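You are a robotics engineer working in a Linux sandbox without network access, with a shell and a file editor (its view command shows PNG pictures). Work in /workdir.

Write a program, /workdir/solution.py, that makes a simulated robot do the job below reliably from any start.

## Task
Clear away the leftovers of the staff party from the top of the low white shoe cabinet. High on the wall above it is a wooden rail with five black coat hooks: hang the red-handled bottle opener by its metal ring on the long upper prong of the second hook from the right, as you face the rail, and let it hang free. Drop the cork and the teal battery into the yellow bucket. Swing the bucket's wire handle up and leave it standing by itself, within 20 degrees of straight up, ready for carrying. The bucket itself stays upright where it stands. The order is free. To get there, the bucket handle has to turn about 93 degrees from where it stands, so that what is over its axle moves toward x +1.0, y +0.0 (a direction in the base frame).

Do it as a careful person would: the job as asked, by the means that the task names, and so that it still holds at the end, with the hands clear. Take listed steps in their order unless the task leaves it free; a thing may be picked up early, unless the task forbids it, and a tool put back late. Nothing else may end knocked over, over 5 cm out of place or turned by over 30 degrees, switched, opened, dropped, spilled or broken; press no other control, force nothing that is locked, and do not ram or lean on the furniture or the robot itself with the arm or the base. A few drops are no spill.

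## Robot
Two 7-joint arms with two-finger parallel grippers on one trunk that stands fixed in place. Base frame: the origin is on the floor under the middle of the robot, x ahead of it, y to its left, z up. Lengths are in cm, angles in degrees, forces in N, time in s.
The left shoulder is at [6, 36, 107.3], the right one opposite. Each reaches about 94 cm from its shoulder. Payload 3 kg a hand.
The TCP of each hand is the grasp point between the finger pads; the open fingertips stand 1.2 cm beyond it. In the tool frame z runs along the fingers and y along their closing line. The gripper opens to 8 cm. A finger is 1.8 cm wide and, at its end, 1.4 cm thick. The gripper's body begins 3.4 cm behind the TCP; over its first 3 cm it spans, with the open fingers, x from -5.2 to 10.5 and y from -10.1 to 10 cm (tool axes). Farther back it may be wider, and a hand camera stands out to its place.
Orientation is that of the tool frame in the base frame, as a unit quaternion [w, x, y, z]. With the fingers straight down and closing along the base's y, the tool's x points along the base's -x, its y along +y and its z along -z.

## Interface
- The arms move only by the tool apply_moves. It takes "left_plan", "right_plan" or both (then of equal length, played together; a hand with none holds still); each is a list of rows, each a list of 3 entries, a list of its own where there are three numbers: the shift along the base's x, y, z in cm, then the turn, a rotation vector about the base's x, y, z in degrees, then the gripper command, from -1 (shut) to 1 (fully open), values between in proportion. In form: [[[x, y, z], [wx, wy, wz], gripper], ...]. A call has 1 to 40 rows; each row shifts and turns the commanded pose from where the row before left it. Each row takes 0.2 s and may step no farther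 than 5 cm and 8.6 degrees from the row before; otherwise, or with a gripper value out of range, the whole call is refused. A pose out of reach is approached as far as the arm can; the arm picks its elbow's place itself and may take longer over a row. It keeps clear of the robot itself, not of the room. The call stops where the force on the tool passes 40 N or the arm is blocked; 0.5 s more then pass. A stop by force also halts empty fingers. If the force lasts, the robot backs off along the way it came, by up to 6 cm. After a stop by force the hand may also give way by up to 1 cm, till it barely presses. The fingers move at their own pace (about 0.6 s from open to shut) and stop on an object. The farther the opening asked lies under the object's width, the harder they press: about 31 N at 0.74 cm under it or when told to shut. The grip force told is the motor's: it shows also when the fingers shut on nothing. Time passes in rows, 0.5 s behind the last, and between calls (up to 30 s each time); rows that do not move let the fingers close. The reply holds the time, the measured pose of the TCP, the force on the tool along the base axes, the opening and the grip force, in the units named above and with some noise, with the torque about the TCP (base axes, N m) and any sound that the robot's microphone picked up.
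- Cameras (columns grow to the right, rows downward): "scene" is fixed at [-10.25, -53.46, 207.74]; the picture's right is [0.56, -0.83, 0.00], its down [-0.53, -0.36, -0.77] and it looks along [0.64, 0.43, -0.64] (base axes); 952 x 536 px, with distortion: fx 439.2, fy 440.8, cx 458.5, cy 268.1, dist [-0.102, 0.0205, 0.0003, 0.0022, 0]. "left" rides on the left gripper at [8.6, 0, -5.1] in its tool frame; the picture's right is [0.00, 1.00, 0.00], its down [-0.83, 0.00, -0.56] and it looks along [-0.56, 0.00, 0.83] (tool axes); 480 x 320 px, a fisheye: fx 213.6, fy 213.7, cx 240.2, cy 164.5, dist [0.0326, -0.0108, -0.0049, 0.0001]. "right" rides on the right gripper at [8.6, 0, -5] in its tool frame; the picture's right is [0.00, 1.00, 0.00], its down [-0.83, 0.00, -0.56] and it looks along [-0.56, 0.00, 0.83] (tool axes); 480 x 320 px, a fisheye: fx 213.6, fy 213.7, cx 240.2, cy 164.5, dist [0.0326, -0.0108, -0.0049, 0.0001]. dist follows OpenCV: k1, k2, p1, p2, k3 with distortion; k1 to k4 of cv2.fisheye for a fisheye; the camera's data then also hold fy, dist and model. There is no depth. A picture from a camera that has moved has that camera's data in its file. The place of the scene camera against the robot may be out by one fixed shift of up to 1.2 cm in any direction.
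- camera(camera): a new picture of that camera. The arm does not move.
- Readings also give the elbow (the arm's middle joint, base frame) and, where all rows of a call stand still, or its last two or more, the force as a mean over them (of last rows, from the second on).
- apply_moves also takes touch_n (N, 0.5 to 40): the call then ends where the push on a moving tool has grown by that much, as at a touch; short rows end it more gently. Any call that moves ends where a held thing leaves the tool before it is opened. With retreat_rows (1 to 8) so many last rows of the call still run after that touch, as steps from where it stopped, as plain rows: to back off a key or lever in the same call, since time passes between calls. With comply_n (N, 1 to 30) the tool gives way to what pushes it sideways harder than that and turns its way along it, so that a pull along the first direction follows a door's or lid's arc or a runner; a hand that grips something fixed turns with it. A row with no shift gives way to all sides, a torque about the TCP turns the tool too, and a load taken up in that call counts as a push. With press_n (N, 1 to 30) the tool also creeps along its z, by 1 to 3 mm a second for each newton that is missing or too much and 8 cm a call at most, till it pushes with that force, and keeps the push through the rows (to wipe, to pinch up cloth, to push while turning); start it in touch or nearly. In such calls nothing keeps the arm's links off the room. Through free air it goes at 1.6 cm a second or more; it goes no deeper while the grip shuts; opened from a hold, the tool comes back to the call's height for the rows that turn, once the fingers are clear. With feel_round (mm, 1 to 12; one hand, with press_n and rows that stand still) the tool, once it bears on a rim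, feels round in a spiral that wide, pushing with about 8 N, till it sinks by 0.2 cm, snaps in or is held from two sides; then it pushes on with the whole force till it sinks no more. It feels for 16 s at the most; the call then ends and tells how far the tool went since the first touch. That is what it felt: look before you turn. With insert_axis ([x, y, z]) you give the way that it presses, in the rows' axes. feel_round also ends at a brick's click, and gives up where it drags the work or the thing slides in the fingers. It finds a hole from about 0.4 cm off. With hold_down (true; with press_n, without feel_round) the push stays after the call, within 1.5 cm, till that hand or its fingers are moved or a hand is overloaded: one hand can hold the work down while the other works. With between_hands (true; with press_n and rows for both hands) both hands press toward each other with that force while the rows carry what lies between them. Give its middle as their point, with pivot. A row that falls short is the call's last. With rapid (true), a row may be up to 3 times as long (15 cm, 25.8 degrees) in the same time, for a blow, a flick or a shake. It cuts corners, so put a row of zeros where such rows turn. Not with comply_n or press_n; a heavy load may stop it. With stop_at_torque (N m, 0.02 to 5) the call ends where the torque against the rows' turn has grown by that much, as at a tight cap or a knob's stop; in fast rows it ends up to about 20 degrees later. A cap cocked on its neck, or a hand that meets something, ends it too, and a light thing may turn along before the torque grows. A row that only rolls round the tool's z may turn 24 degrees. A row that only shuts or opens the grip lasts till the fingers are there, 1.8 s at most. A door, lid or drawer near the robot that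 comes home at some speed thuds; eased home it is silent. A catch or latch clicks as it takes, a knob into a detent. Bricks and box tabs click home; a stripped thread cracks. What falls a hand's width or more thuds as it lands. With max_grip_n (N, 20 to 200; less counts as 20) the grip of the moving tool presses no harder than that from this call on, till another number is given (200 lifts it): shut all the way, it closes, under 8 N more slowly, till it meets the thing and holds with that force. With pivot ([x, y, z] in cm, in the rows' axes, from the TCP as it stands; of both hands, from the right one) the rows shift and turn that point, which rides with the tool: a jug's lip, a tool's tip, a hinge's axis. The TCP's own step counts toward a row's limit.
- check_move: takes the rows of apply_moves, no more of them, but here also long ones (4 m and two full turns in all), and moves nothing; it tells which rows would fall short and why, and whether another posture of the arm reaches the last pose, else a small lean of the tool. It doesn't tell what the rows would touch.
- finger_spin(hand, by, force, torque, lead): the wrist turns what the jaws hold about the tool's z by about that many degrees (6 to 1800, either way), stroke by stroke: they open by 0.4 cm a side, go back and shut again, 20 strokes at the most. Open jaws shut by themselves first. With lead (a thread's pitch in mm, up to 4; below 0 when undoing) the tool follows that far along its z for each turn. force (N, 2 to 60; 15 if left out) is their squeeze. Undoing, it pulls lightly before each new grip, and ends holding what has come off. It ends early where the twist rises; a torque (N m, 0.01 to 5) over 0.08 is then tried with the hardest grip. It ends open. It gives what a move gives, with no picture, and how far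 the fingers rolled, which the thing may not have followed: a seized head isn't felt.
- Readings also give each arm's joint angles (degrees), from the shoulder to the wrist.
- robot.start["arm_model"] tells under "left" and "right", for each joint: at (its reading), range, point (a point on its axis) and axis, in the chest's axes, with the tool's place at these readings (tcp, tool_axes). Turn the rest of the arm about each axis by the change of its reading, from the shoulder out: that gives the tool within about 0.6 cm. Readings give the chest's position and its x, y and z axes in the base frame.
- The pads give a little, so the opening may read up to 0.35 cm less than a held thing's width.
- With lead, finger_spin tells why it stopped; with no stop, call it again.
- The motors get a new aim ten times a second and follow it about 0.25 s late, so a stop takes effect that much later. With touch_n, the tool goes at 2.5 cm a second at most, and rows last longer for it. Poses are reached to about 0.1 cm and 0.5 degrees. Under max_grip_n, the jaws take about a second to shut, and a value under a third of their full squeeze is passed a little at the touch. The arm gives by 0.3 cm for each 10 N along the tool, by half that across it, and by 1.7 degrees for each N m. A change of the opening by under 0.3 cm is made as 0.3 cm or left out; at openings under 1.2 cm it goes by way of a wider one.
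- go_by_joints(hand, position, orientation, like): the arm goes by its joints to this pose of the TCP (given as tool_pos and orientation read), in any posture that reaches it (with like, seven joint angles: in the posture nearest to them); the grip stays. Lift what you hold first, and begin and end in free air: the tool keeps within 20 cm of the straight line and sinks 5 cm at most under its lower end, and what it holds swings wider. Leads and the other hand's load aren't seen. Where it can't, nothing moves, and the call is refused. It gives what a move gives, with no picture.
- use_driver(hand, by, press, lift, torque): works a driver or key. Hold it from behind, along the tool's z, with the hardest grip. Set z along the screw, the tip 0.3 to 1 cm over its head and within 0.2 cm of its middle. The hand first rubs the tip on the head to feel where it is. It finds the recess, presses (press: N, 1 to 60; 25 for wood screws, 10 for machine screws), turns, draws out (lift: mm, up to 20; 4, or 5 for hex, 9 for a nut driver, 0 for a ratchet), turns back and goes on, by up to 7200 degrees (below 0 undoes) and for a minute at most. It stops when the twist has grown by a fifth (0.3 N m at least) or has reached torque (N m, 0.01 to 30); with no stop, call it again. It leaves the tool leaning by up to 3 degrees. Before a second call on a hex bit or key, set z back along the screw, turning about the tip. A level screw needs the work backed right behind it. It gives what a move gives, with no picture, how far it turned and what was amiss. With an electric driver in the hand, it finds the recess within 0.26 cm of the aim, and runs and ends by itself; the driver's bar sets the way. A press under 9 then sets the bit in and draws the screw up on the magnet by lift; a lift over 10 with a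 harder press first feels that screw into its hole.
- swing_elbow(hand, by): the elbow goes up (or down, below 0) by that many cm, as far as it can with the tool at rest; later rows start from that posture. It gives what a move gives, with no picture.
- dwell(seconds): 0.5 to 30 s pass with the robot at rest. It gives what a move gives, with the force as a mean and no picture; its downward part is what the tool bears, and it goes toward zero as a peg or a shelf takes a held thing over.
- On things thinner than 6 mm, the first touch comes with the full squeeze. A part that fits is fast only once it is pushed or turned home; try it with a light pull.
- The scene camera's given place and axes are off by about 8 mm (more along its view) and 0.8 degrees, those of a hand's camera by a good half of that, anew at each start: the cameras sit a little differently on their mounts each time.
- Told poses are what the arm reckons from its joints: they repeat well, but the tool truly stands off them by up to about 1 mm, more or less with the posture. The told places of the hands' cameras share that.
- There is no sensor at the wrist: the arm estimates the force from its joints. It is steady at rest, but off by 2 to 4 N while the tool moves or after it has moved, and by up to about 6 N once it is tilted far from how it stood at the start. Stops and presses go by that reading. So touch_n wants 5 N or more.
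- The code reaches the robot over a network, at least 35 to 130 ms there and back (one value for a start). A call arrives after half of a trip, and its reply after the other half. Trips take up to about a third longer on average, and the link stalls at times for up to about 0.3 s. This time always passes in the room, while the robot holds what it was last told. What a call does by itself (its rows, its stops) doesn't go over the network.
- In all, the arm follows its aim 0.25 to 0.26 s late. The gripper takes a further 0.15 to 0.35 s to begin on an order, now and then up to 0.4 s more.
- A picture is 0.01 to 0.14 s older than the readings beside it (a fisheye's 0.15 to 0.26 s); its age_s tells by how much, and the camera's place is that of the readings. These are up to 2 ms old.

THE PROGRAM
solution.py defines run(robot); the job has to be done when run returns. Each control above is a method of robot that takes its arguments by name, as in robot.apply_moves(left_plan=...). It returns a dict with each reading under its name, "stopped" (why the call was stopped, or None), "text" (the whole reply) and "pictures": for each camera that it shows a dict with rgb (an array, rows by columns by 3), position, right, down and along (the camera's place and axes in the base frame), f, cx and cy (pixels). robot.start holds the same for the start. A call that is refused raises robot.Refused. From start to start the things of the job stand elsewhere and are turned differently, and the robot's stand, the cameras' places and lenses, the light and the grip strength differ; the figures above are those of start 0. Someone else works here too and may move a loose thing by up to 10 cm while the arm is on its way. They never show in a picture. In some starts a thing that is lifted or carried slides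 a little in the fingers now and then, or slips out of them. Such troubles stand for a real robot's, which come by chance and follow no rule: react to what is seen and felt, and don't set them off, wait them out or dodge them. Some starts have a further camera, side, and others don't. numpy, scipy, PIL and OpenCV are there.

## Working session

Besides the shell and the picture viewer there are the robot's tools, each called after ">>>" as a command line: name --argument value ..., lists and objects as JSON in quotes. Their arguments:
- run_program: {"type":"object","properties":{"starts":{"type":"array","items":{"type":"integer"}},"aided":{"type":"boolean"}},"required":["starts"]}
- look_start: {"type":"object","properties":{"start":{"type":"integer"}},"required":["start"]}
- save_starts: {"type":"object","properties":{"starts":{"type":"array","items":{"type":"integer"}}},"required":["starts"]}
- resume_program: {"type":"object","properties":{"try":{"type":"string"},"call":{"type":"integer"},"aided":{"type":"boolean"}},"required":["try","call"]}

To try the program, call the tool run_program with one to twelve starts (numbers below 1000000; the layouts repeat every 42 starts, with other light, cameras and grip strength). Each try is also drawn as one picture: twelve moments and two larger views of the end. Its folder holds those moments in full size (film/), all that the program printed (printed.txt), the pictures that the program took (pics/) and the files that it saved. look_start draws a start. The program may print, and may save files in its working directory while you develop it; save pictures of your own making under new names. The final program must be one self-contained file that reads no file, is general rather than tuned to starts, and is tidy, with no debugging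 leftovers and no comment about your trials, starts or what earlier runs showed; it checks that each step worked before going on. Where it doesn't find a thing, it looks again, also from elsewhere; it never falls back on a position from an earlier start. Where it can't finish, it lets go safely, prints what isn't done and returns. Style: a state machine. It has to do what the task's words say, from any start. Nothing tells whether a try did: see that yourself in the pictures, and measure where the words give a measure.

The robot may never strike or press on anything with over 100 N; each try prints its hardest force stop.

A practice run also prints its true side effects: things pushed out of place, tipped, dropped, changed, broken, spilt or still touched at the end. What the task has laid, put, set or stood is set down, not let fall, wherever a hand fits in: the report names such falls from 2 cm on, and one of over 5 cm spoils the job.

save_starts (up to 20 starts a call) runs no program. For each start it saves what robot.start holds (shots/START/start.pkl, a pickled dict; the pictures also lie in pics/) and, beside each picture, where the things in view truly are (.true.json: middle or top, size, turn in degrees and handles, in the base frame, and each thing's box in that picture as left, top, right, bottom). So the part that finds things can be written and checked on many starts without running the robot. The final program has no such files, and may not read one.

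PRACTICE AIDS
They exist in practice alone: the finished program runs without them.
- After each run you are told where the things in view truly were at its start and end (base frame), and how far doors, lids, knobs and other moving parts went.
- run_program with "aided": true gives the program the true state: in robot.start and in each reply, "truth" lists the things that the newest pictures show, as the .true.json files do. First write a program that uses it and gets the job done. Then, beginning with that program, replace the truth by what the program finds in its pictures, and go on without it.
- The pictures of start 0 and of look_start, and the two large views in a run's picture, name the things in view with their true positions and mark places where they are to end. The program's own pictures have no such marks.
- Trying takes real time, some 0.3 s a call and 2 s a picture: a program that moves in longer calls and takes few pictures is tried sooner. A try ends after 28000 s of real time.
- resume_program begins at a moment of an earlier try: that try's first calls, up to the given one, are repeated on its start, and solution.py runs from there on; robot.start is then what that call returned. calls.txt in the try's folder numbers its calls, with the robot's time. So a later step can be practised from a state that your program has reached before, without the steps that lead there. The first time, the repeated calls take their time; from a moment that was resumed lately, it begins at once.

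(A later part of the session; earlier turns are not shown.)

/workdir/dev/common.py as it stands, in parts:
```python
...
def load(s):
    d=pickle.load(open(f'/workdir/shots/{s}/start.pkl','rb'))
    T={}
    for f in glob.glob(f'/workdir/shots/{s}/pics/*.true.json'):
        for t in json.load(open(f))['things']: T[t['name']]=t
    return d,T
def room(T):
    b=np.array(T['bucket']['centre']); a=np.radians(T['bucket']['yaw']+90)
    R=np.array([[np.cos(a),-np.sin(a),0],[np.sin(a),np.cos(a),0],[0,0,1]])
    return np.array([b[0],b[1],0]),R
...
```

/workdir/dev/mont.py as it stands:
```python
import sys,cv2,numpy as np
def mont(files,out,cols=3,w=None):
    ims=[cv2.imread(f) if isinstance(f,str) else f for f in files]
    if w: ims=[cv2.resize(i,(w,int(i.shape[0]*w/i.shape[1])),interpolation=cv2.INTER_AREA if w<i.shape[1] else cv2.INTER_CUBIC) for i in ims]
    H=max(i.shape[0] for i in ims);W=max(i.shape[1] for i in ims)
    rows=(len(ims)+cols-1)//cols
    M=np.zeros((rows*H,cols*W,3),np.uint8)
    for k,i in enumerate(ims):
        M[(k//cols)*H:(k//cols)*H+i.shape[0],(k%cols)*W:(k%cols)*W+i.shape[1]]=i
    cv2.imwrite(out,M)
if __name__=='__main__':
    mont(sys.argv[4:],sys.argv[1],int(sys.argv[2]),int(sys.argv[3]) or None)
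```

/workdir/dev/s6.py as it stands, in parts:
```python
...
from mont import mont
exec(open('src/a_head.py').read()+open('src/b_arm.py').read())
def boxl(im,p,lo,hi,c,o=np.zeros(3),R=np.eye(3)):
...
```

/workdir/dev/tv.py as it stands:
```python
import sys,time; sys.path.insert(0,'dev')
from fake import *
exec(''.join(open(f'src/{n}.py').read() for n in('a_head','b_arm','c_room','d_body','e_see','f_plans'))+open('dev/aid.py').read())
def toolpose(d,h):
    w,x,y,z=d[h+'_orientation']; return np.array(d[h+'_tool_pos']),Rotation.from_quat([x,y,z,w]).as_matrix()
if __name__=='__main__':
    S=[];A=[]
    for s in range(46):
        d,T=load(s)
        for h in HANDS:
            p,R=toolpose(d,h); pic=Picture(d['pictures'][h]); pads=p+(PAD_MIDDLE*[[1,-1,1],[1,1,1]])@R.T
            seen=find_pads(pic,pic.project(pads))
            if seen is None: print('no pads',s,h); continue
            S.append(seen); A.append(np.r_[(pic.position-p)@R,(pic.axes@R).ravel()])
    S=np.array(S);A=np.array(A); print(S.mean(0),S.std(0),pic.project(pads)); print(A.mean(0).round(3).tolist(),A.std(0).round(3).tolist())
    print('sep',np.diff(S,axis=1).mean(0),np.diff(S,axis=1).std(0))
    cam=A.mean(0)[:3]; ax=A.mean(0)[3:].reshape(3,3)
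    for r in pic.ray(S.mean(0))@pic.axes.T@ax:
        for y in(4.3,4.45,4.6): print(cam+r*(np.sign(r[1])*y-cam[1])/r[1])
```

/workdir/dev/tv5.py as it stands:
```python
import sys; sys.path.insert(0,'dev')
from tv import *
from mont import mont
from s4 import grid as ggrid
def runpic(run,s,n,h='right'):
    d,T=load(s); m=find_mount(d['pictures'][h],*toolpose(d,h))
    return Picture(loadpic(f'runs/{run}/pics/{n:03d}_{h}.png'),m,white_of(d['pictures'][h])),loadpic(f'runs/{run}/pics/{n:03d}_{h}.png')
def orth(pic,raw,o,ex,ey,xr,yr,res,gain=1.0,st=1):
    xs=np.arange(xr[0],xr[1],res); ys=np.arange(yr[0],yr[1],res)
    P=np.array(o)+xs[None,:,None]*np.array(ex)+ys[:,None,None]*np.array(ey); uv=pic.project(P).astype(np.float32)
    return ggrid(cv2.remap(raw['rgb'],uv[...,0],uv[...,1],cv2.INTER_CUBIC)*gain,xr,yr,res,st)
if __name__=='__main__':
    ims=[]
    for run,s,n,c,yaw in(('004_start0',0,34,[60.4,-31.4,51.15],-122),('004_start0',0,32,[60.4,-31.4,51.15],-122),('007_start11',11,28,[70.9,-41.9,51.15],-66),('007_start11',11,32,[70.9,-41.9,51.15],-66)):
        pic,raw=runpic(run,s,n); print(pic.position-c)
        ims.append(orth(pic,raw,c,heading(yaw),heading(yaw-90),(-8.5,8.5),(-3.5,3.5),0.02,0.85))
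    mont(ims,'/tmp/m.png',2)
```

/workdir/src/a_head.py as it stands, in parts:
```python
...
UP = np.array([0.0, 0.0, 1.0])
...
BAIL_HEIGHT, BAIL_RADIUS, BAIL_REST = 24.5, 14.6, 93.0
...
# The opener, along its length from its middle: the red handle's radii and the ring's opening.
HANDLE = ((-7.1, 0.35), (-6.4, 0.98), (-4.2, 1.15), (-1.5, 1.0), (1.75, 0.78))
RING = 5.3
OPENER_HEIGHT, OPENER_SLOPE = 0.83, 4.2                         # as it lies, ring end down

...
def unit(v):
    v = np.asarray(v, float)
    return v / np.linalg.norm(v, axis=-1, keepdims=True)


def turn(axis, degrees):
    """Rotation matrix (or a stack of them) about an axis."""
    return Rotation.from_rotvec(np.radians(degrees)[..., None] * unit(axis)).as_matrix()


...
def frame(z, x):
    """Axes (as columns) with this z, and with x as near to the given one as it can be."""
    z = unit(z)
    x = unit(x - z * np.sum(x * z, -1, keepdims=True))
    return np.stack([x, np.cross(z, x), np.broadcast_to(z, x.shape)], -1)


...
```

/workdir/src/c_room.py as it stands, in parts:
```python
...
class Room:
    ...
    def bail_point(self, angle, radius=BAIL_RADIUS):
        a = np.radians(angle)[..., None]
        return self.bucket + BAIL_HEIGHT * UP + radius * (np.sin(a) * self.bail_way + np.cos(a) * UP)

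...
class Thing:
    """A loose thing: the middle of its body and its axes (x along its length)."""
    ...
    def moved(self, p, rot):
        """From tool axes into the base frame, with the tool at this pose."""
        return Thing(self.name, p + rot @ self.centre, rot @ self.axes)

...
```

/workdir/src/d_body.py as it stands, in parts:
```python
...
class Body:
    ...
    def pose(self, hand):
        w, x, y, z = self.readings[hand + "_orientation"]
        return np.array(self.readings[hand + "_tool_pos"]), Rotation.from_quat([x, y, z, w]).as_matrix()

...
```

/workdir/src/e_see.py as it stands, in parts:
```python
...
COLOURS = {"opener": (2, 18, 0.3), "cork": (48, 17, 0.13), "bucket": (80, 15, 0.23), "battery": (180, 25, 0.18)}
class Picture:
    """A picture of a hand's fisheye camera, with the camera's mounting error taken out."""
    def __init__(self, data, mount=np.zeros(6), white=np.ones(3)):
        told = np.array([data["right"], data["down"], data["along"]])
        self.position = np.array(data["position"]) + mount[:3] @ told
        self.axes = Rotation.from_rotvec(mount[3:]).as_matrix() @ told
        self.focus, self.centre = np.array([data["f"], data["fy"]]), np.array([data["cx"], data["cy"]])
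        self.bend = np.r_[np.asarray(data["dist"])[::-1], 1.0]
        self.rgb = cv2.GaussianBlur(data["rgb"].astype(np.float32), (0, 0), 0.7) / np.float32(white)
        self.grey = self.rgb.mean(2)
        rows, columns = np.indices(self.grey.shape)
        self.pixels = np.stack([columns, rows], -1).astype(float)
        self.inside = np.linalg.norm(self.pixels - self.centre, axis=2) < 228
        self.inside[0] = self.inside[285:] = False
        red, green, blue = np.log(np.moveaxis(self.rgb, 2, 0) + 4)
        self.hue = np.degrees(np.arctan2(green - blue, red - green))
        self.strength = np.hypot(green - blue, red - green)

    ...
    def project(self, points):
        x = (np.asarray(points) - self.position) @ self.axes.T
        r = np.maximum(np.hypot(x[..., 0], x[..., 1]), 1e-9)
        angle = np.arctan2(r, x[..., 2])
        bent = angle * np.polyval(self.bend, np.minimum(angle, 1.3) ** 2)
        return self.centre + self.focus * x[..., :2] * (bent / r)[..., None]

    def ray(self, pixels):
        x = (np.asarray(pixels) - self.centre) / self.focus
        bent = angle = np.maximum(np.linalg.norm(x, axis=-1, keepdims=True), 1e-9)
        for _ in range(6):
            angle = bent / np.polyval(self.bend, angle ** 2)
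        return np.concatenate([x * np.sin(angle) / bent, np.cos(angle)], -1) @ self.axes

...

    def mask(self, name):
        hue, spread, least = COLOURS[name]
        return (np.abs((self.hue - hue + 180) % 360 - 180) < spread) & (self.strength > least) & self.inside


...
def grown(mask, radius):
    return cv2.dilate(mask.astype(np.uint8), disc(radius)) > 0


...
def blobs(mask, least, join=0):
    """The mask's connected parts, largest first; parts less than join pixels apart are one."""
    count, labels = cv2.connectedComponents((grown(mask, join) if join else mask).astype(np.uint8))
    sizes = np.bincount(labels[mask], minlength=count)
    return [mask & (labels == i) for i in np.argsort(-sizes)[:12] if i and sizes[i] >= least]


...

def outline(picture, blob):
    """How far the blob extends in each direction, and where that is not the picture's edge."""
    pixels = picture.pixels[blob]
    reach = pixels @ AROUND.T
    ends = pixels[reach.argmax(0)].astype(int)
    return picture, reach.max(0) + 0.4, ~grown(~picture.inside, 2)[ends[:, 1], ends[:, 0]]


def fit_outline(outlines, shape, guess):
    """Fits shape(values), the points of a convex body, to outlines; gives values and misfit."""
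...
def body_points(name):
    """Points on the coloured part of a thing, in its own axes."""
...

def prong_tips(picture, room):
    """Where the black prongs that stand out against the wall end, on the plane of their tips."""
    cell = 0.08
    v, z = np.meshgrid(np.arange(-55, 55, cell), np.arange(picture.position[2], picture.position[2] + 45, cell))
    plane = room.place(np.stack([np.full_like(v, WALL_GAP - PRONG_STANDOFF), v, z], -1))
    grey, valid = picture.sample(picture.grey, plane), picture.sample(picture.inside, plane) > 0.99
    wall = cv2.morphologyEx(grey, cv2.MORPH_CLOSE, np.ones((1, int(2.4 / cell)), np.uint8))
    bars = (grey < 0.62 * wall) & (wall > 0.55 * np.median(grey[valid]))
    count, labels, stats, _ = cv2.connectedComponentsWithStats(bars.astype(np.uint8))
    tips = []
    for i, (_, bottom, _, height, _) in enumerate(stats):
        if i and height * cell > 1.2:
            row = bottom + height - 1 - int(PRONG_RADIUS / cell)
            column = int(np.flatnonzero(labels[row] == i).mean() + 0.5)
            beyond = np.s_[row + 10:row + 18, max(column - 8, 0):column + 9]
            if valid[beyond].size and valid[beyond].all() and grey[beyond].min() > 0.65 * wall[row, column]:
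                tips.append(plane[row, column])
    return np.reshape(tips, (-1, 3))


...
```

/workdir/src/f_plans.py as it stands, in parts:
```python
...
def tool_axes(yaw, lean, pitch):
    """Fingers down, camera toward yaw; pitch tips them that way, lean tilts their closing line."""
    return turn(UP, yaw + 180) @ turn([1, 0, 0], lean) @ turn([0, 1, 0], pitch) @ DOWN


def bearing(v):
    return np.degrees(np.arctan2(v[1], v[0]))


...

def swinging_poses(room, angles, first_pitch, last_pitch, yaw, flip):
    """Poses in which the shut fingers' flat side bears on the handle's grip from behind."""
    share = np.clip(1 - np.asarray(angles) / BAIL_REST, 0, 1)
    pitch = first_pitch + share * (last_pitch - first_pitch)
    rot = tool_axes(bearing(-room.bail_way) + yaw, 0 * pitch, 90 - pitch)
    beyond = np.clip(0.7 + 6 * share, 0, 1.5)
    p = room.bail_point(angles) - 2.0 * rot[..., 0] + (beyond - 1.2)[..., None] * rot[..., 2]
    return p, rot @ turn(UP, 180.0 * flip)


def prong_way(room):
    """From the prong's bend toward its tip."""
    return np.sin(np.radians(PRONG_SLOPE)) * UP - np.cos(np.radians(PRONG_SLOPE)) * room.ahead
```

View /tmp/m.png

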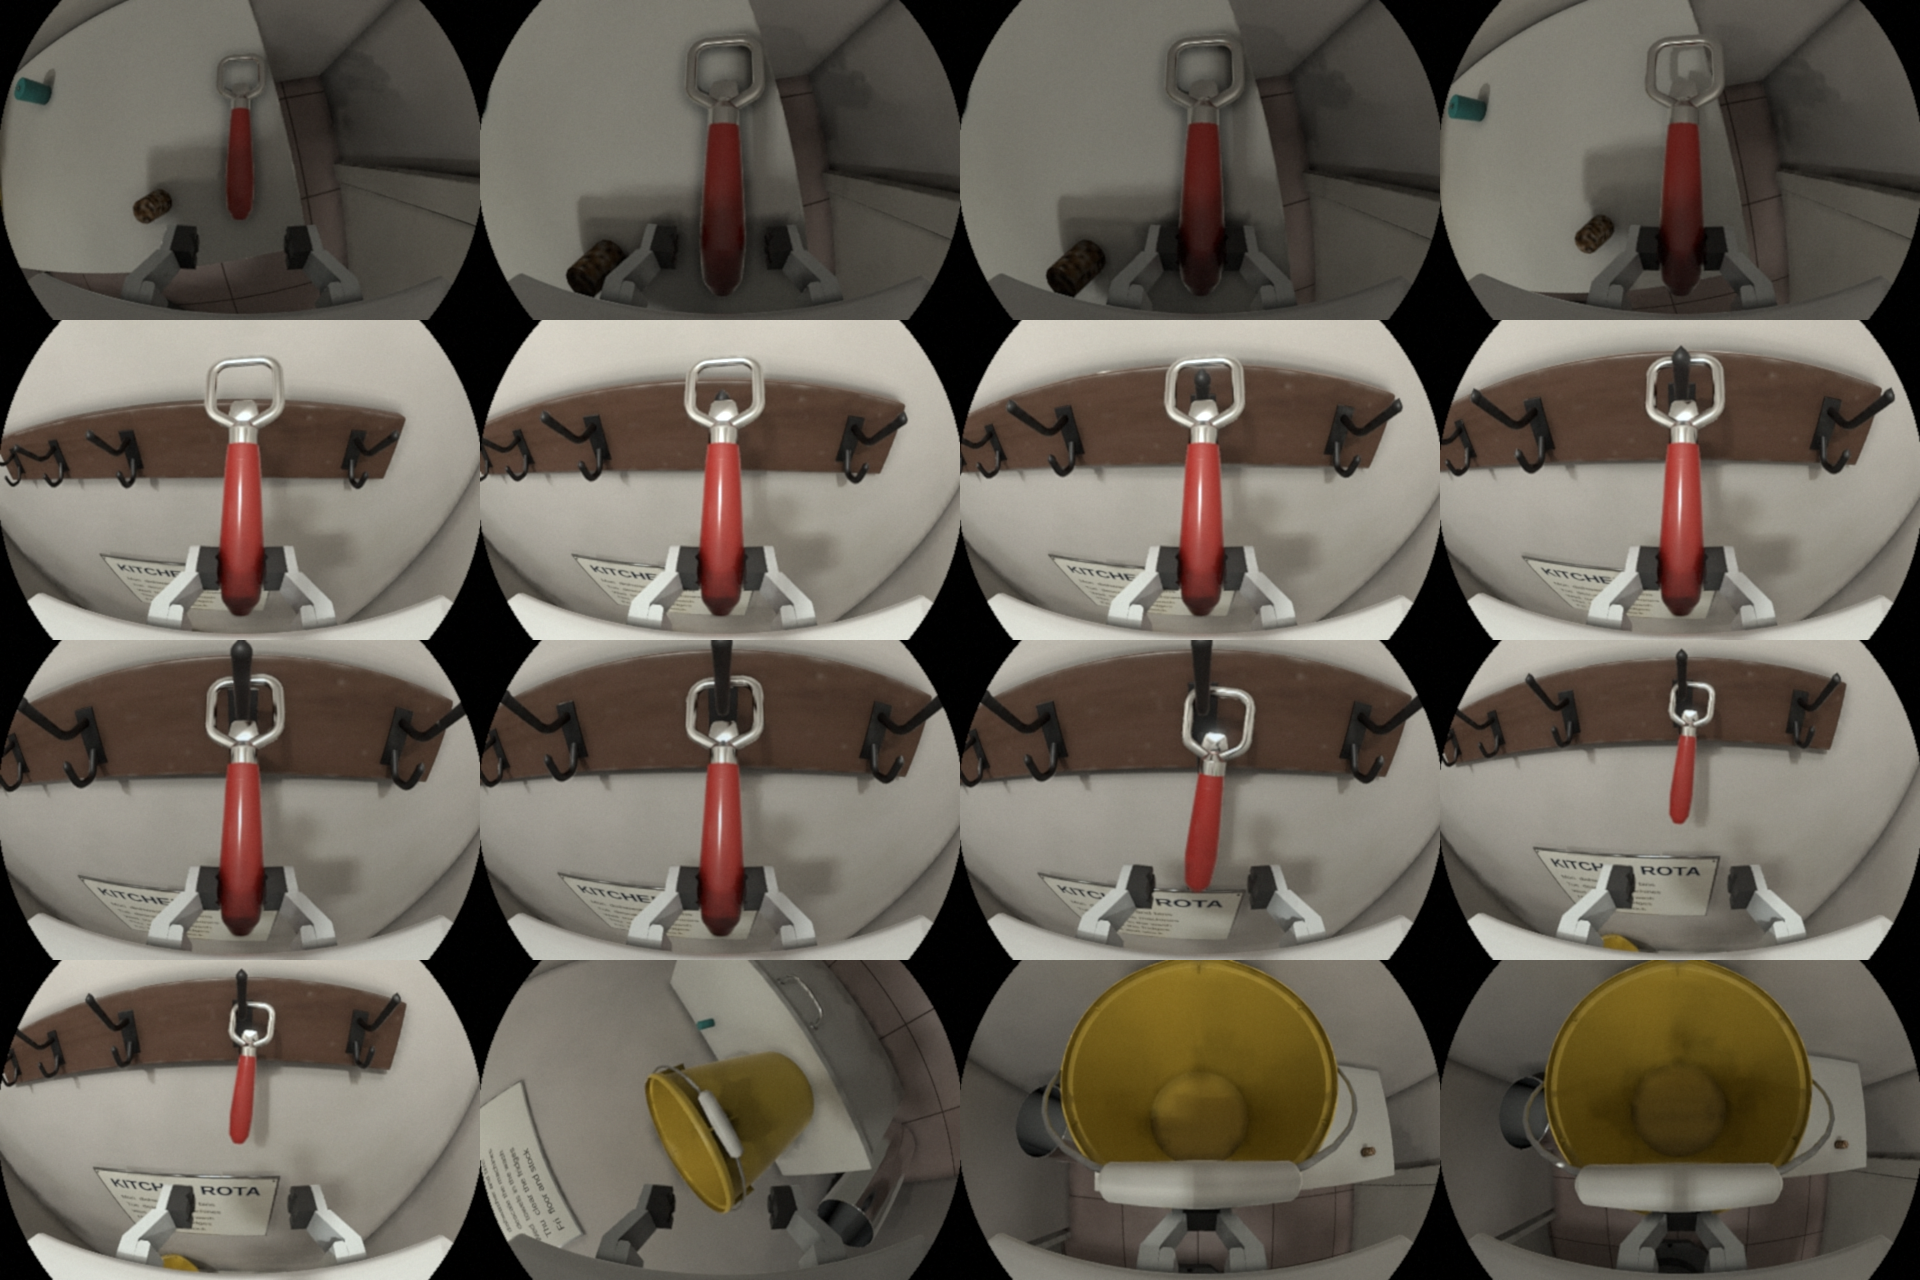

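```bash
cd /workdir; export OMP_NUM_THREADS=1 OPENBLAS_NUM_THREADS=1
python3 - <<'E'
def sub(f,old,new):
    s=open(f).read(); assert old in s,(f,old); open(f,'w').write(s.replace(old,new,1))
f='src/f_plans.py'
s=open(f).read(); a=s.index('def swinging_poses'); b=s.index('def prong_way')
s=s[:a]+'''def swinging_poses(room, angles, values):
    """Poses in which the flat side of the shut fingers bears on the handle's grip at these angles."""
    first_pitch, last_pitch, yaw, flip = np.transpose(values)
    pitch = first_pitch + np.clip(1 - angles / BAIL_REST, 0, 1) * (last_pitch - first_pitch)
    rot = tool_axes(bearing(-room.bail_way), 0 * pitch, 90 - pitch)
    # Until they are over the rim, the fingertips may pass the grip by little only.
    beyond = np.interp(pitch, (20, 50), (0.75, 1.6)) + np.interp(angles, (55, 70), (1.0, 0.0))
    beyond = np.minimum(beyond, 1.6) - 1.2 * np.abs(np.sin(np.radians(yaw)))
    tip = room.bail_point(angles) - 2.0 * rot[..., 0] + beyond[..., None] * rot[..., 2]
    rot = rot @ turn([1, 0, 0], yaw) @ turn(UP, 180.0 * (flip > 0))
    return tip - 1.2 * rot[..., 2], rot


def swings(room, first_angle):
    """Ways to swing the handle up, each given by its first pose."""

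    def make(values):
        cost = ((values[:, :3] - [28, 70, 0]) / [18, 18, 18]) ** 2
        return (*swinging_poses(room, np.full(len(values), first_angle), values), cost.sum(1))

    return make, (5, 50, -40, -1), (58, 95, 40, 1)


'''+s[b:]
open(f,'w').write(s)
f='src/e_see.py'
sub(f,'''def prong_tips''','''def find_held_opener(picture, p, rot, expected):
    """The opener between the fingers, in tool axes, or None; it may have slid or swung there."""
    seen = blobs(picture.mask("opener", hidden=True), 1500, 2)
    if not seen:
        return None
    points = body_points("opener")

    def held(values):
        x, z, pitch = values
        swing = turn([0, 1, 0], pitch)
        return Thing("opener", swing @ expected.centre + [x, 0, z], swing @ expected.axes)

    def shape(values):
        thing = held(values).moved(p, rot)
        return thing.centre + points @ thing.axes.T

    edge = [outline(picture, seen[0], picture.lens)]
    values, misfit = min((fit_outline(edge, shape, [0, 0, pitch]) for pitch in (0, -30)), key=lambda fit: fit[1])
    return held(values) if misfit < 2.5 else None


def prong_tips''')
sub(f,'''        self.inside = np.linalg.norm(self.pixels - self.centre, axis=2) < 228
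        self.inside[0] = self.inside[285:] = False
''','''        self.lens = np.linalg.norm(self.pixels - self.centre, axis=2) < 228
        self.lens[[0, -1]] = False
        self.inside = self.lens & (rows < 285)      # what the gripper does not cover
''')
sub(f,'''    def mask(self, name):
        hue, spread, least = COLOURS[name]
        return (np.abs((self.hue - hue + 180) % 360 - 180) < spread) & (self.strength > least) & self.inside
''','''    def mask(self, name, hidden=False):
        hue, spread, least = COLOURS[name]
        coloured = (np.abs((self.hue - hue + 180) % 360 - 180) < spread) & (self.strength > least)
        return coloured & (self.lens if hidden else self.inside)
''')
sub(f,'def outline(picture, blob):','def outline(picture, blob, field=None):')
sub(f,'''    return picture, reach.max(0) + 0.4, ~grown(~picture.inside, 2)[ends[:, 1], ends[:, 0]]''','''    cut = grown(~(picture.inside if field is None else field), 2)
    return picture, reach.max(0) + 0.4, ~cut[ends[:, 1], ends[:, 0]]''')
E
cat > dev/tv8.py <<'E'
import sys; sys.path.insert(0,'dev')
from tv5 import *
CP=np.array([8.625,0,-4.976]); CA=np.array([[0,1,0],[-0.827,0,-0.562],[-0.562,0,0.827]])
def toolof(s,h,raw):
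    d,T=load(s); p,R=toolpose(d,h); f=Picture(d['pictures'][h]); cp,ca=(f.position-p)@R,f.axes@R
    t=Picture(raw); R=t.axes.T@ca; return t.position-R@cp,R
if __name__=='__main__':
  for run,s,h in(('010_start38',38,'right'),('010_start22',22,'left')):
    ex=Thing('opener',[3.2,0,3.1],frame(np.array([0.59,0,-0.81]),np.array([0.81,0,0.59])))
    for f in sorted(glob.glob(f'runs/{run}/pics/*{h}.png'))[3:13]:
        n=int(f.split('/')[-1][:3]); pic,raw=runpic(run,s,n,h); p,R=toolof(s,h,raw); t=find_held_opener(pic,p,R,ex)
        if t is None: print(n,None); continue
        w=t.moved(p,R); print(n,t.centre,'ring',t.centre+RING*t.along,'world',w.centre,'tilt %.1f'%np.degrees(np.arcsin(w.along[2])))
E
python3 dev/tv8.py; grep -h "held\|seen\|TRUTH bottle" runs/010_start22/printed.txt runs/010_start38/printed.txt | cut -c1-130
```

```text
18 [3.02 0.   3.83] ring [6.83 0.   7.51] world [ 71.42 -53.53  50.18] tilt -12.2
22 [3.07 0.   3.74] ring [6.94 0.   7.35] world [ 71.38 -53.47  56.3 ] tilt -11.2
23 [3.05 0.   3.77] ring [6.89 0.   7.41] world [ 71.38 -53.47  56.26] tilt -11.6
33 [3.65 0.   2.46] ring [8.34 0.   4.93] world [ 73.99 -34.02 170.61] tilt 58.4
34 [3.53 0.   2.69] ring [8.12 0.   5.35] world [ 74.22 -34.02 170.47] tilt 56.1
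38 [3.59 0.   2.67] ring [8.17 0.   5.34] world [ 76.64 -34.06 167.68] tilt 56.0
41 [3.61 0.   2.68] ring [8.18 0.   5.36] world [ 77.71 -34.01 166.24] tilt 55.5
45 [3.56 0.   2.81] ring [8.07 0.   5.6 ] world [ 78.92 -34.03 164.91] tilt 54.3
48 [3.48 0.   2.87] ring [7.97 0.   5.68] world [ 80.07 -34.01 163.53] tilt 53.9
52 [3.54 0.   2.73] ring [8.11 0.   5.42] world [ 79.57 -34.01 163.17] tilt 55.5
17 [3.05 0.   5.08] ring [5.15 0.   9.95] world [77.2  20.35 49.33] tilt -33.2
21 [3.01 0.   5.05] ring [5.39 0.   9.79] world [77.15 20.4  55.32] tilt -29.9
22 [3.02 0.   5.07] ring [5.31 0.   9.85] world [77.17 20.39 55.31] tilt -31.0
32 [3.71 0.   2.78] ring [8.34 0.   5.36] world [ 65.72  31.56 170.73] tilt 57.8
33 [3.4  0.   3.57] ring [7.54 0.   6.89] world [ 66.28  32.1  170.38] tilt 48.4
37 [3.72 0.   2.69] ring [8.42 0.   5.14] world [ 67.29  33.31 167.62] tilt 59.5
40 [3.9 0.  2.6] ring [8.6  0.   5.04] world [ 68.11  33.99 166.48] tilt 59.5
44 [3.71 0.   2.86] ring [8.29 0.   5.52] world [ 69.04  34.9  164.93] tilt 56.9
47 [3.94 0.   2.29] ring [8.79 0.   4.42] world [ 69.37  35.22 164.04] tilt 63.4
51 [3.38 0.   3.78] ring [7.32 0.   7.32] world [ 70.07  35.92 162.71] tilt 45.2
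seen [-0.11 -0.12  0.  ] -0.02630224445259799
held [ 3.28 -0.01  3.44] [[ 0.79  0.    0.61]
   TRUTH bottle opener {'centre': [76.8, 20.7, 57.1], 'size': [14.0, 4.1, 2.3], 'yaw': -13.0, 'tilt': 0, 'foot_top_z': [56.0, 58.3
   TRUTH bottle opener {'centre': [66.0, 32.2, 170.7], 'size': [14.0, 4.1, 2.3], 'yaw': 45.0, 'tilt': 53, 'foot_top_z': [164.4, 17
   TRUTH bottle opener {'centre': [70.1, 36.2, 163.7], 'size': [14.0, 4.1, 2.3], 'yaw': 45.0, 'tilt': 53, 'foot_top_z': [157.4, 17
   TRUTH bottle opener {'centre': [71.3, 37.2, 161.2], 'size': [14.0, 4.1, 2.3], 'yaw': 37.0, 'tilt': 68, 'foot_top_z': [154.2, 16
   TRUTH bottle opener {'centre': [71.3, 37.2, 161.2], 'size': [14.0, 4.1, 2.3], 'yaw': 37.0, 'tilt': 68, 'foot_top_z': [154.2, 16
   TRUTH bottle opener {'centre': [71.3, 37.2, 161.2], 'size': [14.0, 4.1, 2.3], 'yaw': 37.0, 'tilt': 68, 'foot_top_z': [154.2, 16
seen [0.23 0.02 0.  ] -0.4149533139687911
held [3.33 0.06 3.22] [[ 0.81 -0.01  0.59]
   TRUTH bottle opener {'centre': [71.1, -53.5, 57.2], 'size': [14.0, 4.1, 2.3], 'yaw': -13.0, 'tilt': 0, 'foot_top_z': [56.0, 58.
   TRUTH bottle opener {'centre': [74.4, -34.1, 170.3], 'size': [14.0, 4.1, 2.3], 'yaw': -1.0, 'tilt': 54, 'foot_top_z': [163.9, 1
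   TRUTH bottle opener {'centre': [80.1, -34.1, 163.4], 'size': [14.0, 4.1, 2.3], 'yaw': 0.0, 'tilt': 54, 'foot_top_z': [157.0, 16
   TRUTH bottle opener {'centre': [82.0, -34.4, 161.1], 'size': [14.0, 4.1, 2.3], 'yaw': -19.0, 'tilt': 73, 'foot_top_z': [153.9, 
   TRUTH bottle opener {'centre': [82.0, -34.4, 161.1], 'size': [14.0, 4.1, 2.3], 'yaw': -19.0, 'tilt': 73, 'foot_top_z': [153.9, 
   TRUTH bottle opener {'centre': [82.0, -34.4, 161.1], 'size': [14.0, 4.1, 2.3], 'yaw': -19.0, 'tilt': 73, 'foot_top_z': [153.9, 
```

```bash
cd /workdir; export OMP_NUM_THREADS=1 OPENBLAS_NUM_THREADS=1
cat > dev/tv9.py <<'E'
import sys; sys.path.insert(0,'dev')
from tv8 import *
ims=[]
for run,s,h,n,c,al in(('010_start38',38,'right',33,[3.2,0,3.17],[0.81,0,0.59]),('010_start38',38,'right',48,[3.2,0,3.17],[0.81,0,0.59]),('010_start22',22,'left',32,[3.33,0,3.42],[0.79,0,0.61]),('010_start22',22,'left',22,[3.33,0,3.42],[0.79,0,0.61])):
    pic,raw=runpic(run,s,n,h); p,R=toolof(s,h,raw)
    ims.append(orth(pic,raw,p+R@c,R@unit(al),R[:,1],(-8.5,8.5),(-3,3),0.018,0.62))
mont(ims,'/tmp/m.png',2)
E
python3 dev/tv9.py
```

```text
(no output)
```

View /tmp/m.png

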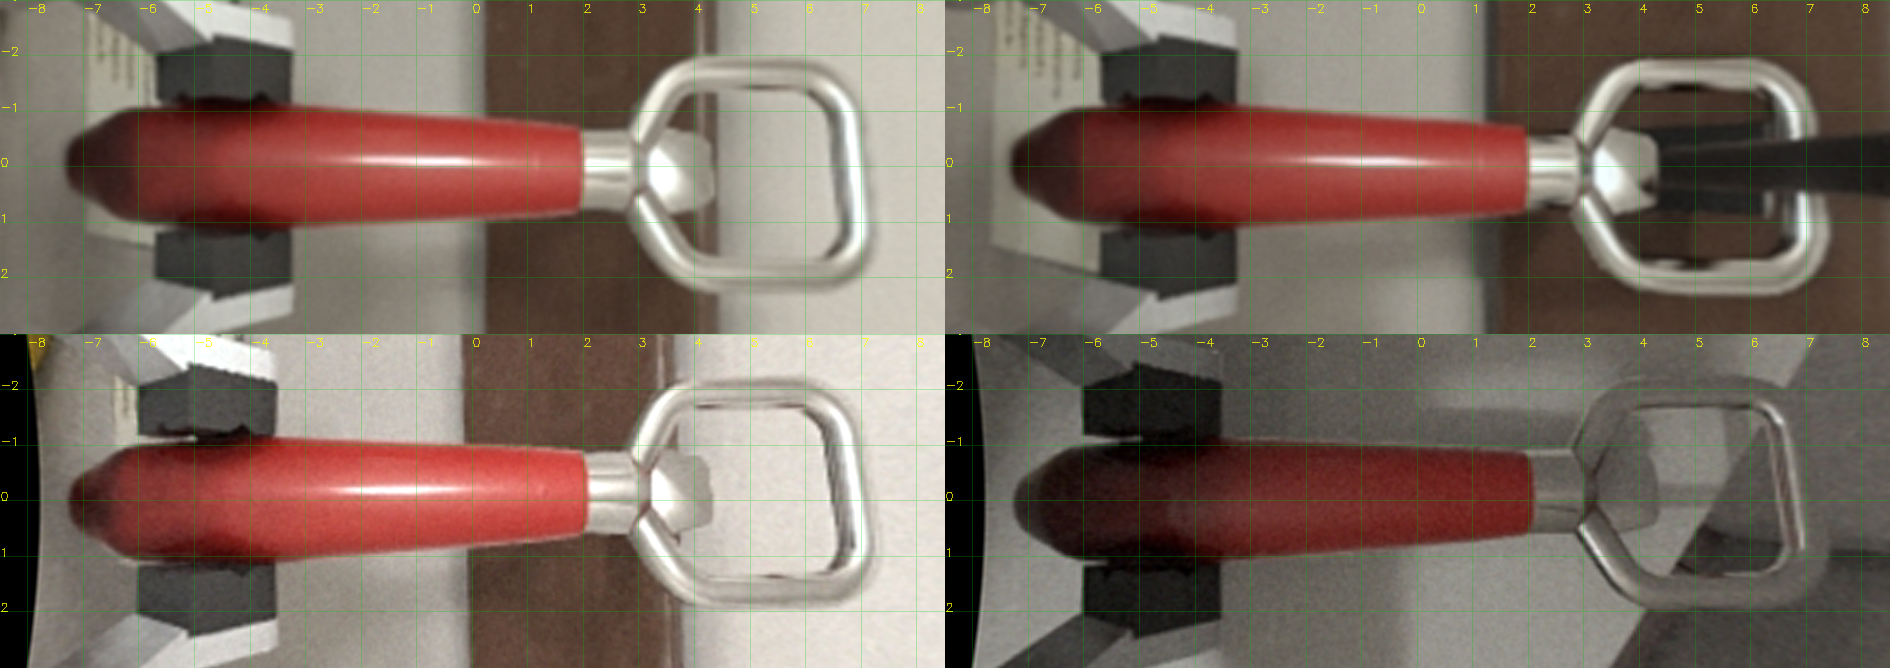

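```bash
cd /workdir; export OMP_NUM_THREADS=1 OPENBLAS_NUM_THREADS=1
python3 - <<'E'
def sub(f,old,new):
    s=open(f).read(); assert old in s,(f,old); open(f,'w').write(s.replace(old,new,1))
sub('src/a_head.py','HANDLE = ((-7.1, 0.35), (-6.4, 0.98), (-4.2, 1.15), (-1.5, 1.0), (1.75, 0.78))\nRING = 5.3\n',
'''HANDLE = ((-7.0, 0.4), (-6.3, 1.0), (-4.2, 1.15), (-1.0, 0.96), (1.85, 0.73))
RING, RING_BAR = 5.3, 0.29
RING_SIDE = ((2.9, 0.55), (3.55, 1.55), (4.0, 1.78), (6.0, 1.78), (6.5, 1.58), (6.71, 1.1), (6.71, 0.0))
''')
f='src/e_see.py'
s=open(f).read(); a=s.index('def find_held_opener'); b=s.index('def prong_tips')
s=s[:a]+'''def opener_wire():
    """The opener as a bent wire: points along it, its direction and its radius at each."""
    x = np.linspace(-3.2, 1.6, 14)
    wire = [(along, 0, 0, 1, 0, 0, np.interp(along, *np.transpose(HANDLE))) for along in x]
    for side in (-1, 1):
        corners = np.pad(RING_SIDE, ((0, 0), (0, 1))) * [1, side, 1]
        for a, b in zip(corners, corners[1:]):
            count = int(np.linalg.norm(b - a) / 0.3)
            wire += [(*(a + (b - a) * (i + 0.5) / count), *unit(b - a), RING_BAR) for i in range(count)]
    wire = np.array(wire)
    return wire[:, :3], wire[:, 3:6], wire[:, 6:]


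def find_held_opener(picture, p, rot, expected):
    """The opener between the fingers, in tool axes, or None; it may have slid or swung there."""
    seen = blobs(picture.mask("opener", hidden=True), 1500, 2)
    if not seen:
        return None
    # The handle's far end gives one line of sight; the edges of handle and ring give the rest.
    pixels = picture.pixels[seen[0]]
    end = pixels[pixels[:, 1] < pixels[:, 1].min() + 6].mean(0) - [0, 3]
    eye, sight = (picture.position - p) @ rot, picture.ray(end) @ rot
    points, ways, radii = opener_wire()
    slopes = [cv2.Sobel(np.log(picture.rgb + 25), cv2.CV_32F, *order) / 8 for order in ((1, 0), (0, 1))]
    slopes = [cv2.GaussianBlur(slope, (0, 0), 0.6) for slope in slopes]

    def poses(values):
        """Depth of the handle's end, its slips along and across, pitch, yaw and roll."""
        depth, along, across, pitch, yaw, roll = values.T
        axes = turn([0, 1, 0], pitch) @ expected.axes @ turn(UP, yaw) @ turn([1, 0, 0], roll)
        centre = eye + depth[:, None] * sight + (along - HANDLE[-1][0])[:, None] * axes[:, :, 0]
        return centre + across[:, None] * [0, 1, 0], axes

    def score(values):
        centre, axes = poses(values)
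        middle = centre[:, None] + points @ axes.transpose(0, 2, 1)
        out = radii * unit(np.cross(ways @ axes.transpose(0, 2, 1), middle - eye))
        edges = [np.float32(picture.project(p + (middle + side * out) @ rot.T)) for side in (-1, 1)]
        normal, total = unit(edges[1] - edges[0]), 0
        for edge in edges:
            across = sum(cv2.remap(slope, edge[..., 0], edge[..., 1], cv2.INTER_LINEAR) * normal[..., i, None]
                         for i, slope in enumerate(slopes))
            total += np.sqrt(np.linalg.norm(across, axis=-1)).mean(1)
        gripped = centre - axes[:, :, 0] * np.sum(centre * axes[:, :, 0], 1, keepdims=True)
        return total - 0.1 * np.maximum(0, np.linalg.norm(gripped, axis=1) - 1.3) ** 2 - 0.3 * gripped[:, 1] ** 2

    random = np.random.default_rng(0)
    values = random.uniform([6, -0.4, -0.1, -55, -3, -35], [14, 0.4, 0.1, 25, 3, 35], (6000, 6))
    spread = np.array([0.3, 0.12, 0.05, 4, 1, 8])
    for _ in range(12):
        best = values[np.argsort(-score(values))[:30]]
        values = np.vstack([best, np.repeat(best, 25, 0) + spread * random.normal(size=(750, 6))])
        spread *= 0.78
    centre, axes = poses(best[:1])
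    find_held_opener.score = score(best[:1]), best[0]
    return Thing("opener", centre[0], axes[0])


'''+s[b:]
open(f,'w').write(s)
s=open('dev/tv8.py').read()
s=s.replace("%np.degrees(np.arcsin(w.along[2])))","%np.degrees(np.arcsin(w.along[2])),*find_held_opener.score)")
open('dev/tv8.py','w').write(s)
E
time python3 dev/tv8.py
```

```text
18 [2.99 0.03 3.54] ring [7.52 0.08 6.28] world [ 71.24 -53.52  50.42] tilt 0.6 [0.76] [11.1  -0.18 -0.    4.86 -0.6  -9.2 ]
22 [3.16 0.04 3.5 ] ring [7.7  0.08 6.25] world [ 71.33 -53.5   56.54] tilt 0.6 [0.77] [10.98 -0.03 -0.    4.91 -0.45 -9.32]
23 [3.15 0.04 3.53] ring [7.7  0.09 6.25] world [ 71.34 -53.5   56.51] tilt 0.9 [0.77] [11.   -0.03 -0.    5.15 -0.5  -8.89]
33 [3.2  0.02 3.22] ring [7.57 0.09 6.21] world [ 74.72 -34.04 170.1 ] tilt 51.8 [0.79] [10.82 -0.1   0.01  1.7  -0.66 -9.21]
34 [3.2  0.02 3.22] ring [7.57 0.08 6.21] world [ 74.72 -34.03 170.1 ] tilt 51.8 [0.79] [10.82 -0.1   0.02  1.72 -0.7  -9.62]
38 [3.17 0.02 3.21] ring [7.73 0.07 5.9 ] world [ 77.14 -34.06 167.22] tilt 55.5 [0.91] [10.7  -0.14  0.01  5.46 -0.53 -9.11]
41 [3.22 0.03 3.09] ring [7.72 0.08 5.9 ] world [ 78.09 -34.02 165.82] tilt 53.8 [0.99] [10.62 -0.15  0.01  4.14 -0.55 -8.04]
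45 [3.12 0.04 3.28] ring [7.74 0.1  5.87] world [ 79.36 -34.06 164.44] tilt 56.8 [1.] [ 10.74  -0.18   0.04   6.82  -0.71 -10.25]
48 [3.05 0.03 3.22] ring [7.62 0.1  5.9 ] world [ 80.39 -34.03 163.08] tilt 55.6 [0.99] [10.76 -0.25  0.05  5.65 -0.78 -9.52]
52 [3.03 0.02 3.21] ring [7.56 0.08 5.97] world [ 80.01 -34.02 162.63] tilt 54.6 [1.02] [10.8  -0.27  0.04  4.71 -0.62 -9.01]
17 [ 3.26 -0.1   3.99] ring [ 7.59 -0.23  7.04] world [76.81 20.56 50.36] tilt -1.7 [0.78] [ 9.98 -0.09 -0.03  0.97  1.33 -7.93]
21 [ 3.35 -0.1   3.94] ring [ 7.7  -0.2   6.97] world [76.86 20.57 56.44] tilt -1.6 [0.75] [ 9.87 -0.01 -0.01  1.1   1.07 -1.13]
22 [ 3.4  -0.09  3.95] ring [ 7.75 -0.16  6.97] world [76.9  20.56 56.45] tilt -1.4 [0.75] [9.85 0.04 0.01 1.28 0.75 5.47]
32 [ 3.28 -0.1   3.63] ring [ 7.57 -0.21  6.74] world [ 66.24  32.21 170.25] tilt 51.1 [0.8] [ 9.69 -0.19 -0.04  0.18  1.1  -7.93]
33 [ 3.3 -0.1  3.6] ring [ 7.57 -0.21  6.74] world [ 66.22  32.19 170.28] tilt 50.7 [0.8] [ 9.67 -0.18 -0.04 -0.29  1.13 -7.96]
37 [ 3.4  -0.1   3.38] ring [ 7.59 -0.21  6.63] world [ 67.7   33.85 167.27] tilt 49.2 [0.85] [ 9.48 -0.18 -0.05 -1.68  1.21 -7.37]
40 [ 3.33 -0.1   3.45] ring [ 7.72 -0.2   6.41] world [ 68.62  34.64 165.86] tilt 53.0 [0.94] [ 9.46 -0.27 -0.09  2.12  1.09 -6.58]
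44 [ 3.31 -0.08  3.44] ring [ 7.67 -0.16  6.45] world [ 69.39  35.36 164.5 ] tilt 52.5 [0.96] [ 9.47 -0.22  0.01  1.45  0.86 -4.42]
47 [ 3.23 -0.09  3.46] ring [ 7.61 -0.16  6.44] world [ 70.12  36.07 163.28] tilt 52.8 [0.98] [ 9.52 -0.31 -0.02  1.78  0.77 -6.16]
51 [ 3.24 -0.1   3.44] ring [ 7.58 -0.16  6.49] world [ 69.76  35.75 162.59] tilt 51.9 [1.] [ 9.53 -0.29 -0.02  0.92  0.75 -5.69]
real	0m11.894s
user	0m11.239s
sys	0m0.795s
```

```bash
cd /workdir; export OMP_NUM_THREADS=1 OPENBLAS_NUM_THREADS=1
python3 - <<'E'
def sub(f,old,new):
    s=open(f).read(); assert old in s,(f,old); open(f,'w').write(s.replace(old,new,1))
f='src/e_see.py'
sub(f,'''    slopes = [cv2.Sobel(np.log(picture.rgb + 25), cv2.CV_32F, *order) / 8 for order in ((1, 0), (0, 1))]
    slopes = [cv2.GaussianBlur(slope, (0, 0), 0.6) for slope in slopes]
''','''    shade = picture.rgb / (cv2.blur(picture.grey, (41, 41)) + 25)[..., None]
    slopes = [cv2.Sobel(shade, cv2.CV_32F, *order) / 8 for order in ((1, 0), (0, 1))]
''')
sub(f,'''    spread = np.array([0.3, 0.12, 0.05, 4, 1, 8])
''','''    spread, chance = np.array([0.3, 0.12, 0.05, 4, 1, 8]), np.percentile(score(values[:500]), 70)
''')
sub(f,'''    find_held_opener.score = score(best[:1]), best[0]
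    return Thing("opener", centre[0], axes[0])
''','''    find_held_opener.score = score(best[:1]), score(best[:1])/chance, best[0]
    return Thing("opener", centre[0], axes[0]) if score(best[:1])[0] > 1.5 * chance else None
''')
E
python3 dev/tv8.py | cut -c1-150
```

```text
18 [3.13 0.04 3.69] ring [7.59 0.14 6.55] world [ 71.43 -53.57  50.36] tilt -0.8 [0.74] [2.19] [11.21  0.01  0.02  3.48 -1.03 -1.48]
22 [3.17 0.04 3.48] ring [7.7  0.08 6.23] world [ 71.33 -53.5   56.57] tilt 0.5 [0.78] [2.63] [10.96 -0.03 -0.    4.81 -0.42 -9.25]
23 [3.17 0.04 3.49] ring [7.7  0.08 6.24] world [ 71.33 -53.5   56.57] tilt 0.5 [0.78] [2.64] [10.96 -0.03 -0.01  4.77 -0.48 -8.75]
33 [3.29 0.03 3.09] ring [7.59 0.1  6.19] world [ 74.6  -34.04 170.2 ] tilt 50.4 [0.8] [2.16] [10.7  -0.07  0.02  0.26 -0.75 -9.1 ]
34 [3.26 0.03 3.16] ring [7.58 0.1  6.23] world [ 74.67 -34.04 170.17] tilt 50.7 [0.79] [2.14] [10.77 -0.07  0.03  0.64 -0.76 -8.45]
38 [3.25 0.02 3.12] ring [7.75 0.07 5.91] world [ 77.06 -34.06 167.3 ] tilt 54.4 [0.93] [2.36] [10.62 -0.11  0.01  4.3  -0.49 -9.11]
41 [3.28 0.02 3.05] ring [7.75 0.08 5.91] world [ 78.06 -34.01 165.89] tilt 53.1 [1.02] [2.51] [10.58 -0.11  0.01  3.43 -0.64 -7.89]
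45 [3.22 0.03 3.15] ring [7.76 0.11 5.88] world [ 79.24 -34.06 164.55] tilt 55.1 [0.99] [2.35] [10.64 -0.15  0.04  5.14 -0.82 -9.75]
48 [3.21 0.03 3.21] ring [7.68 0.13 6.06] world [ 80.39 -34.03 163.24] tilt 53.4 [1.] [2.26] [10.75 -0.11  0.06  3.5  -1.09 -6.38]
52 [3.16 0.03 3.21] ring [7.58 0.12 6.14] world [ 80.02 -34.03 162.76] tilt 52.4 [1.02] [2.34] [10.81 -0.16  0.06  2.53 -0.99 -6.45]
17 [ 3.5  -0.15  3.41] ring [ 7.63 -0.26  6.72] world [76.71 20.63 50.98] tilt -5.3 [0.77] [2.21] [ 9.47 -0.09 -0.08 -2.68  1.25 -7.15]
21 [ 3.41 -0.1   3.81] ring [ 7.7  -0.19  6.91] world [76.83 20.58 56.57] tilt -2.4 [0.77] [2.51] [ 9.76 -0.01 -0.01  0.26  1.05 -1.37]
22 [ 3.4  -0.09  3.97] ring [ 7.75 -0.15  6.99] world [76.91 20.55 56.44] tilt -1.4 [0.77] [2.52] [9.87 0.05 0.01 1.28 0.69 5.39]
32 [ 3.39 -0.11  3.5 ] ring [ 7.58 -0.21  6.74] world [ 66.14  32.13 170.37] tilt 49.3 [0.8] [2.59] [ 9.58 -0.15 -0.04 -1.62  1.07 -7.72]
33 [ 3.4  -0.11  3.45] ring [ 7.59 -0.21  6.69] world [ 66.11  32.09 170.38] tilt 49.3 [0.8] [2.58] [ 9.53 -0.16 -0.05 -1.62  1.05 -8.44]
37 [ 3.47 -0.1   3.29] ring [ 7.6  -0.21  6.61] world [ 67.63  33.78 167.34] tilt 48.1 [0.87] [2.41] [ 9.39 -0.16 -0.05 -2.75  1.22 -7.39]
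40 [ 3.37 -0.1   3.42] ring [ 7.73 -0.2   6.43] world [ 68.6   34.62 165.9 ] tilt 52.3 [0.94] [2.49] [ 9.43 -0.25 -0.09  1.44  1.11 -5.99]
44 [ 3.36 -0.11  3.47] ring [ 7.75 -0.23  6.42] world [ 69.39  35.4  164.55] tilt 53.2 [0.96] [2.52] [  9.44  -0.16  -0.03   2.19   1.35 -11.56]
47 [ 3.38 -0.1   3.41] ring [ 7.65 -0.2   6.55] world [ 70.08  36.05 163.43] tilt 50.7 [1.] [2.48] [ 9.47 -0.2  -0.04 -0.3   1.02 -8.27]
51 [ 3.31 -0.09  3.34] ring [ 7.57 -0.17  6.49] world [ 69.69  35.68 162.66] tilt 50.6 [1.02] [2.53] [ 9.45 -0.28 -0.02 -0.38  0.86 -8.52]
```

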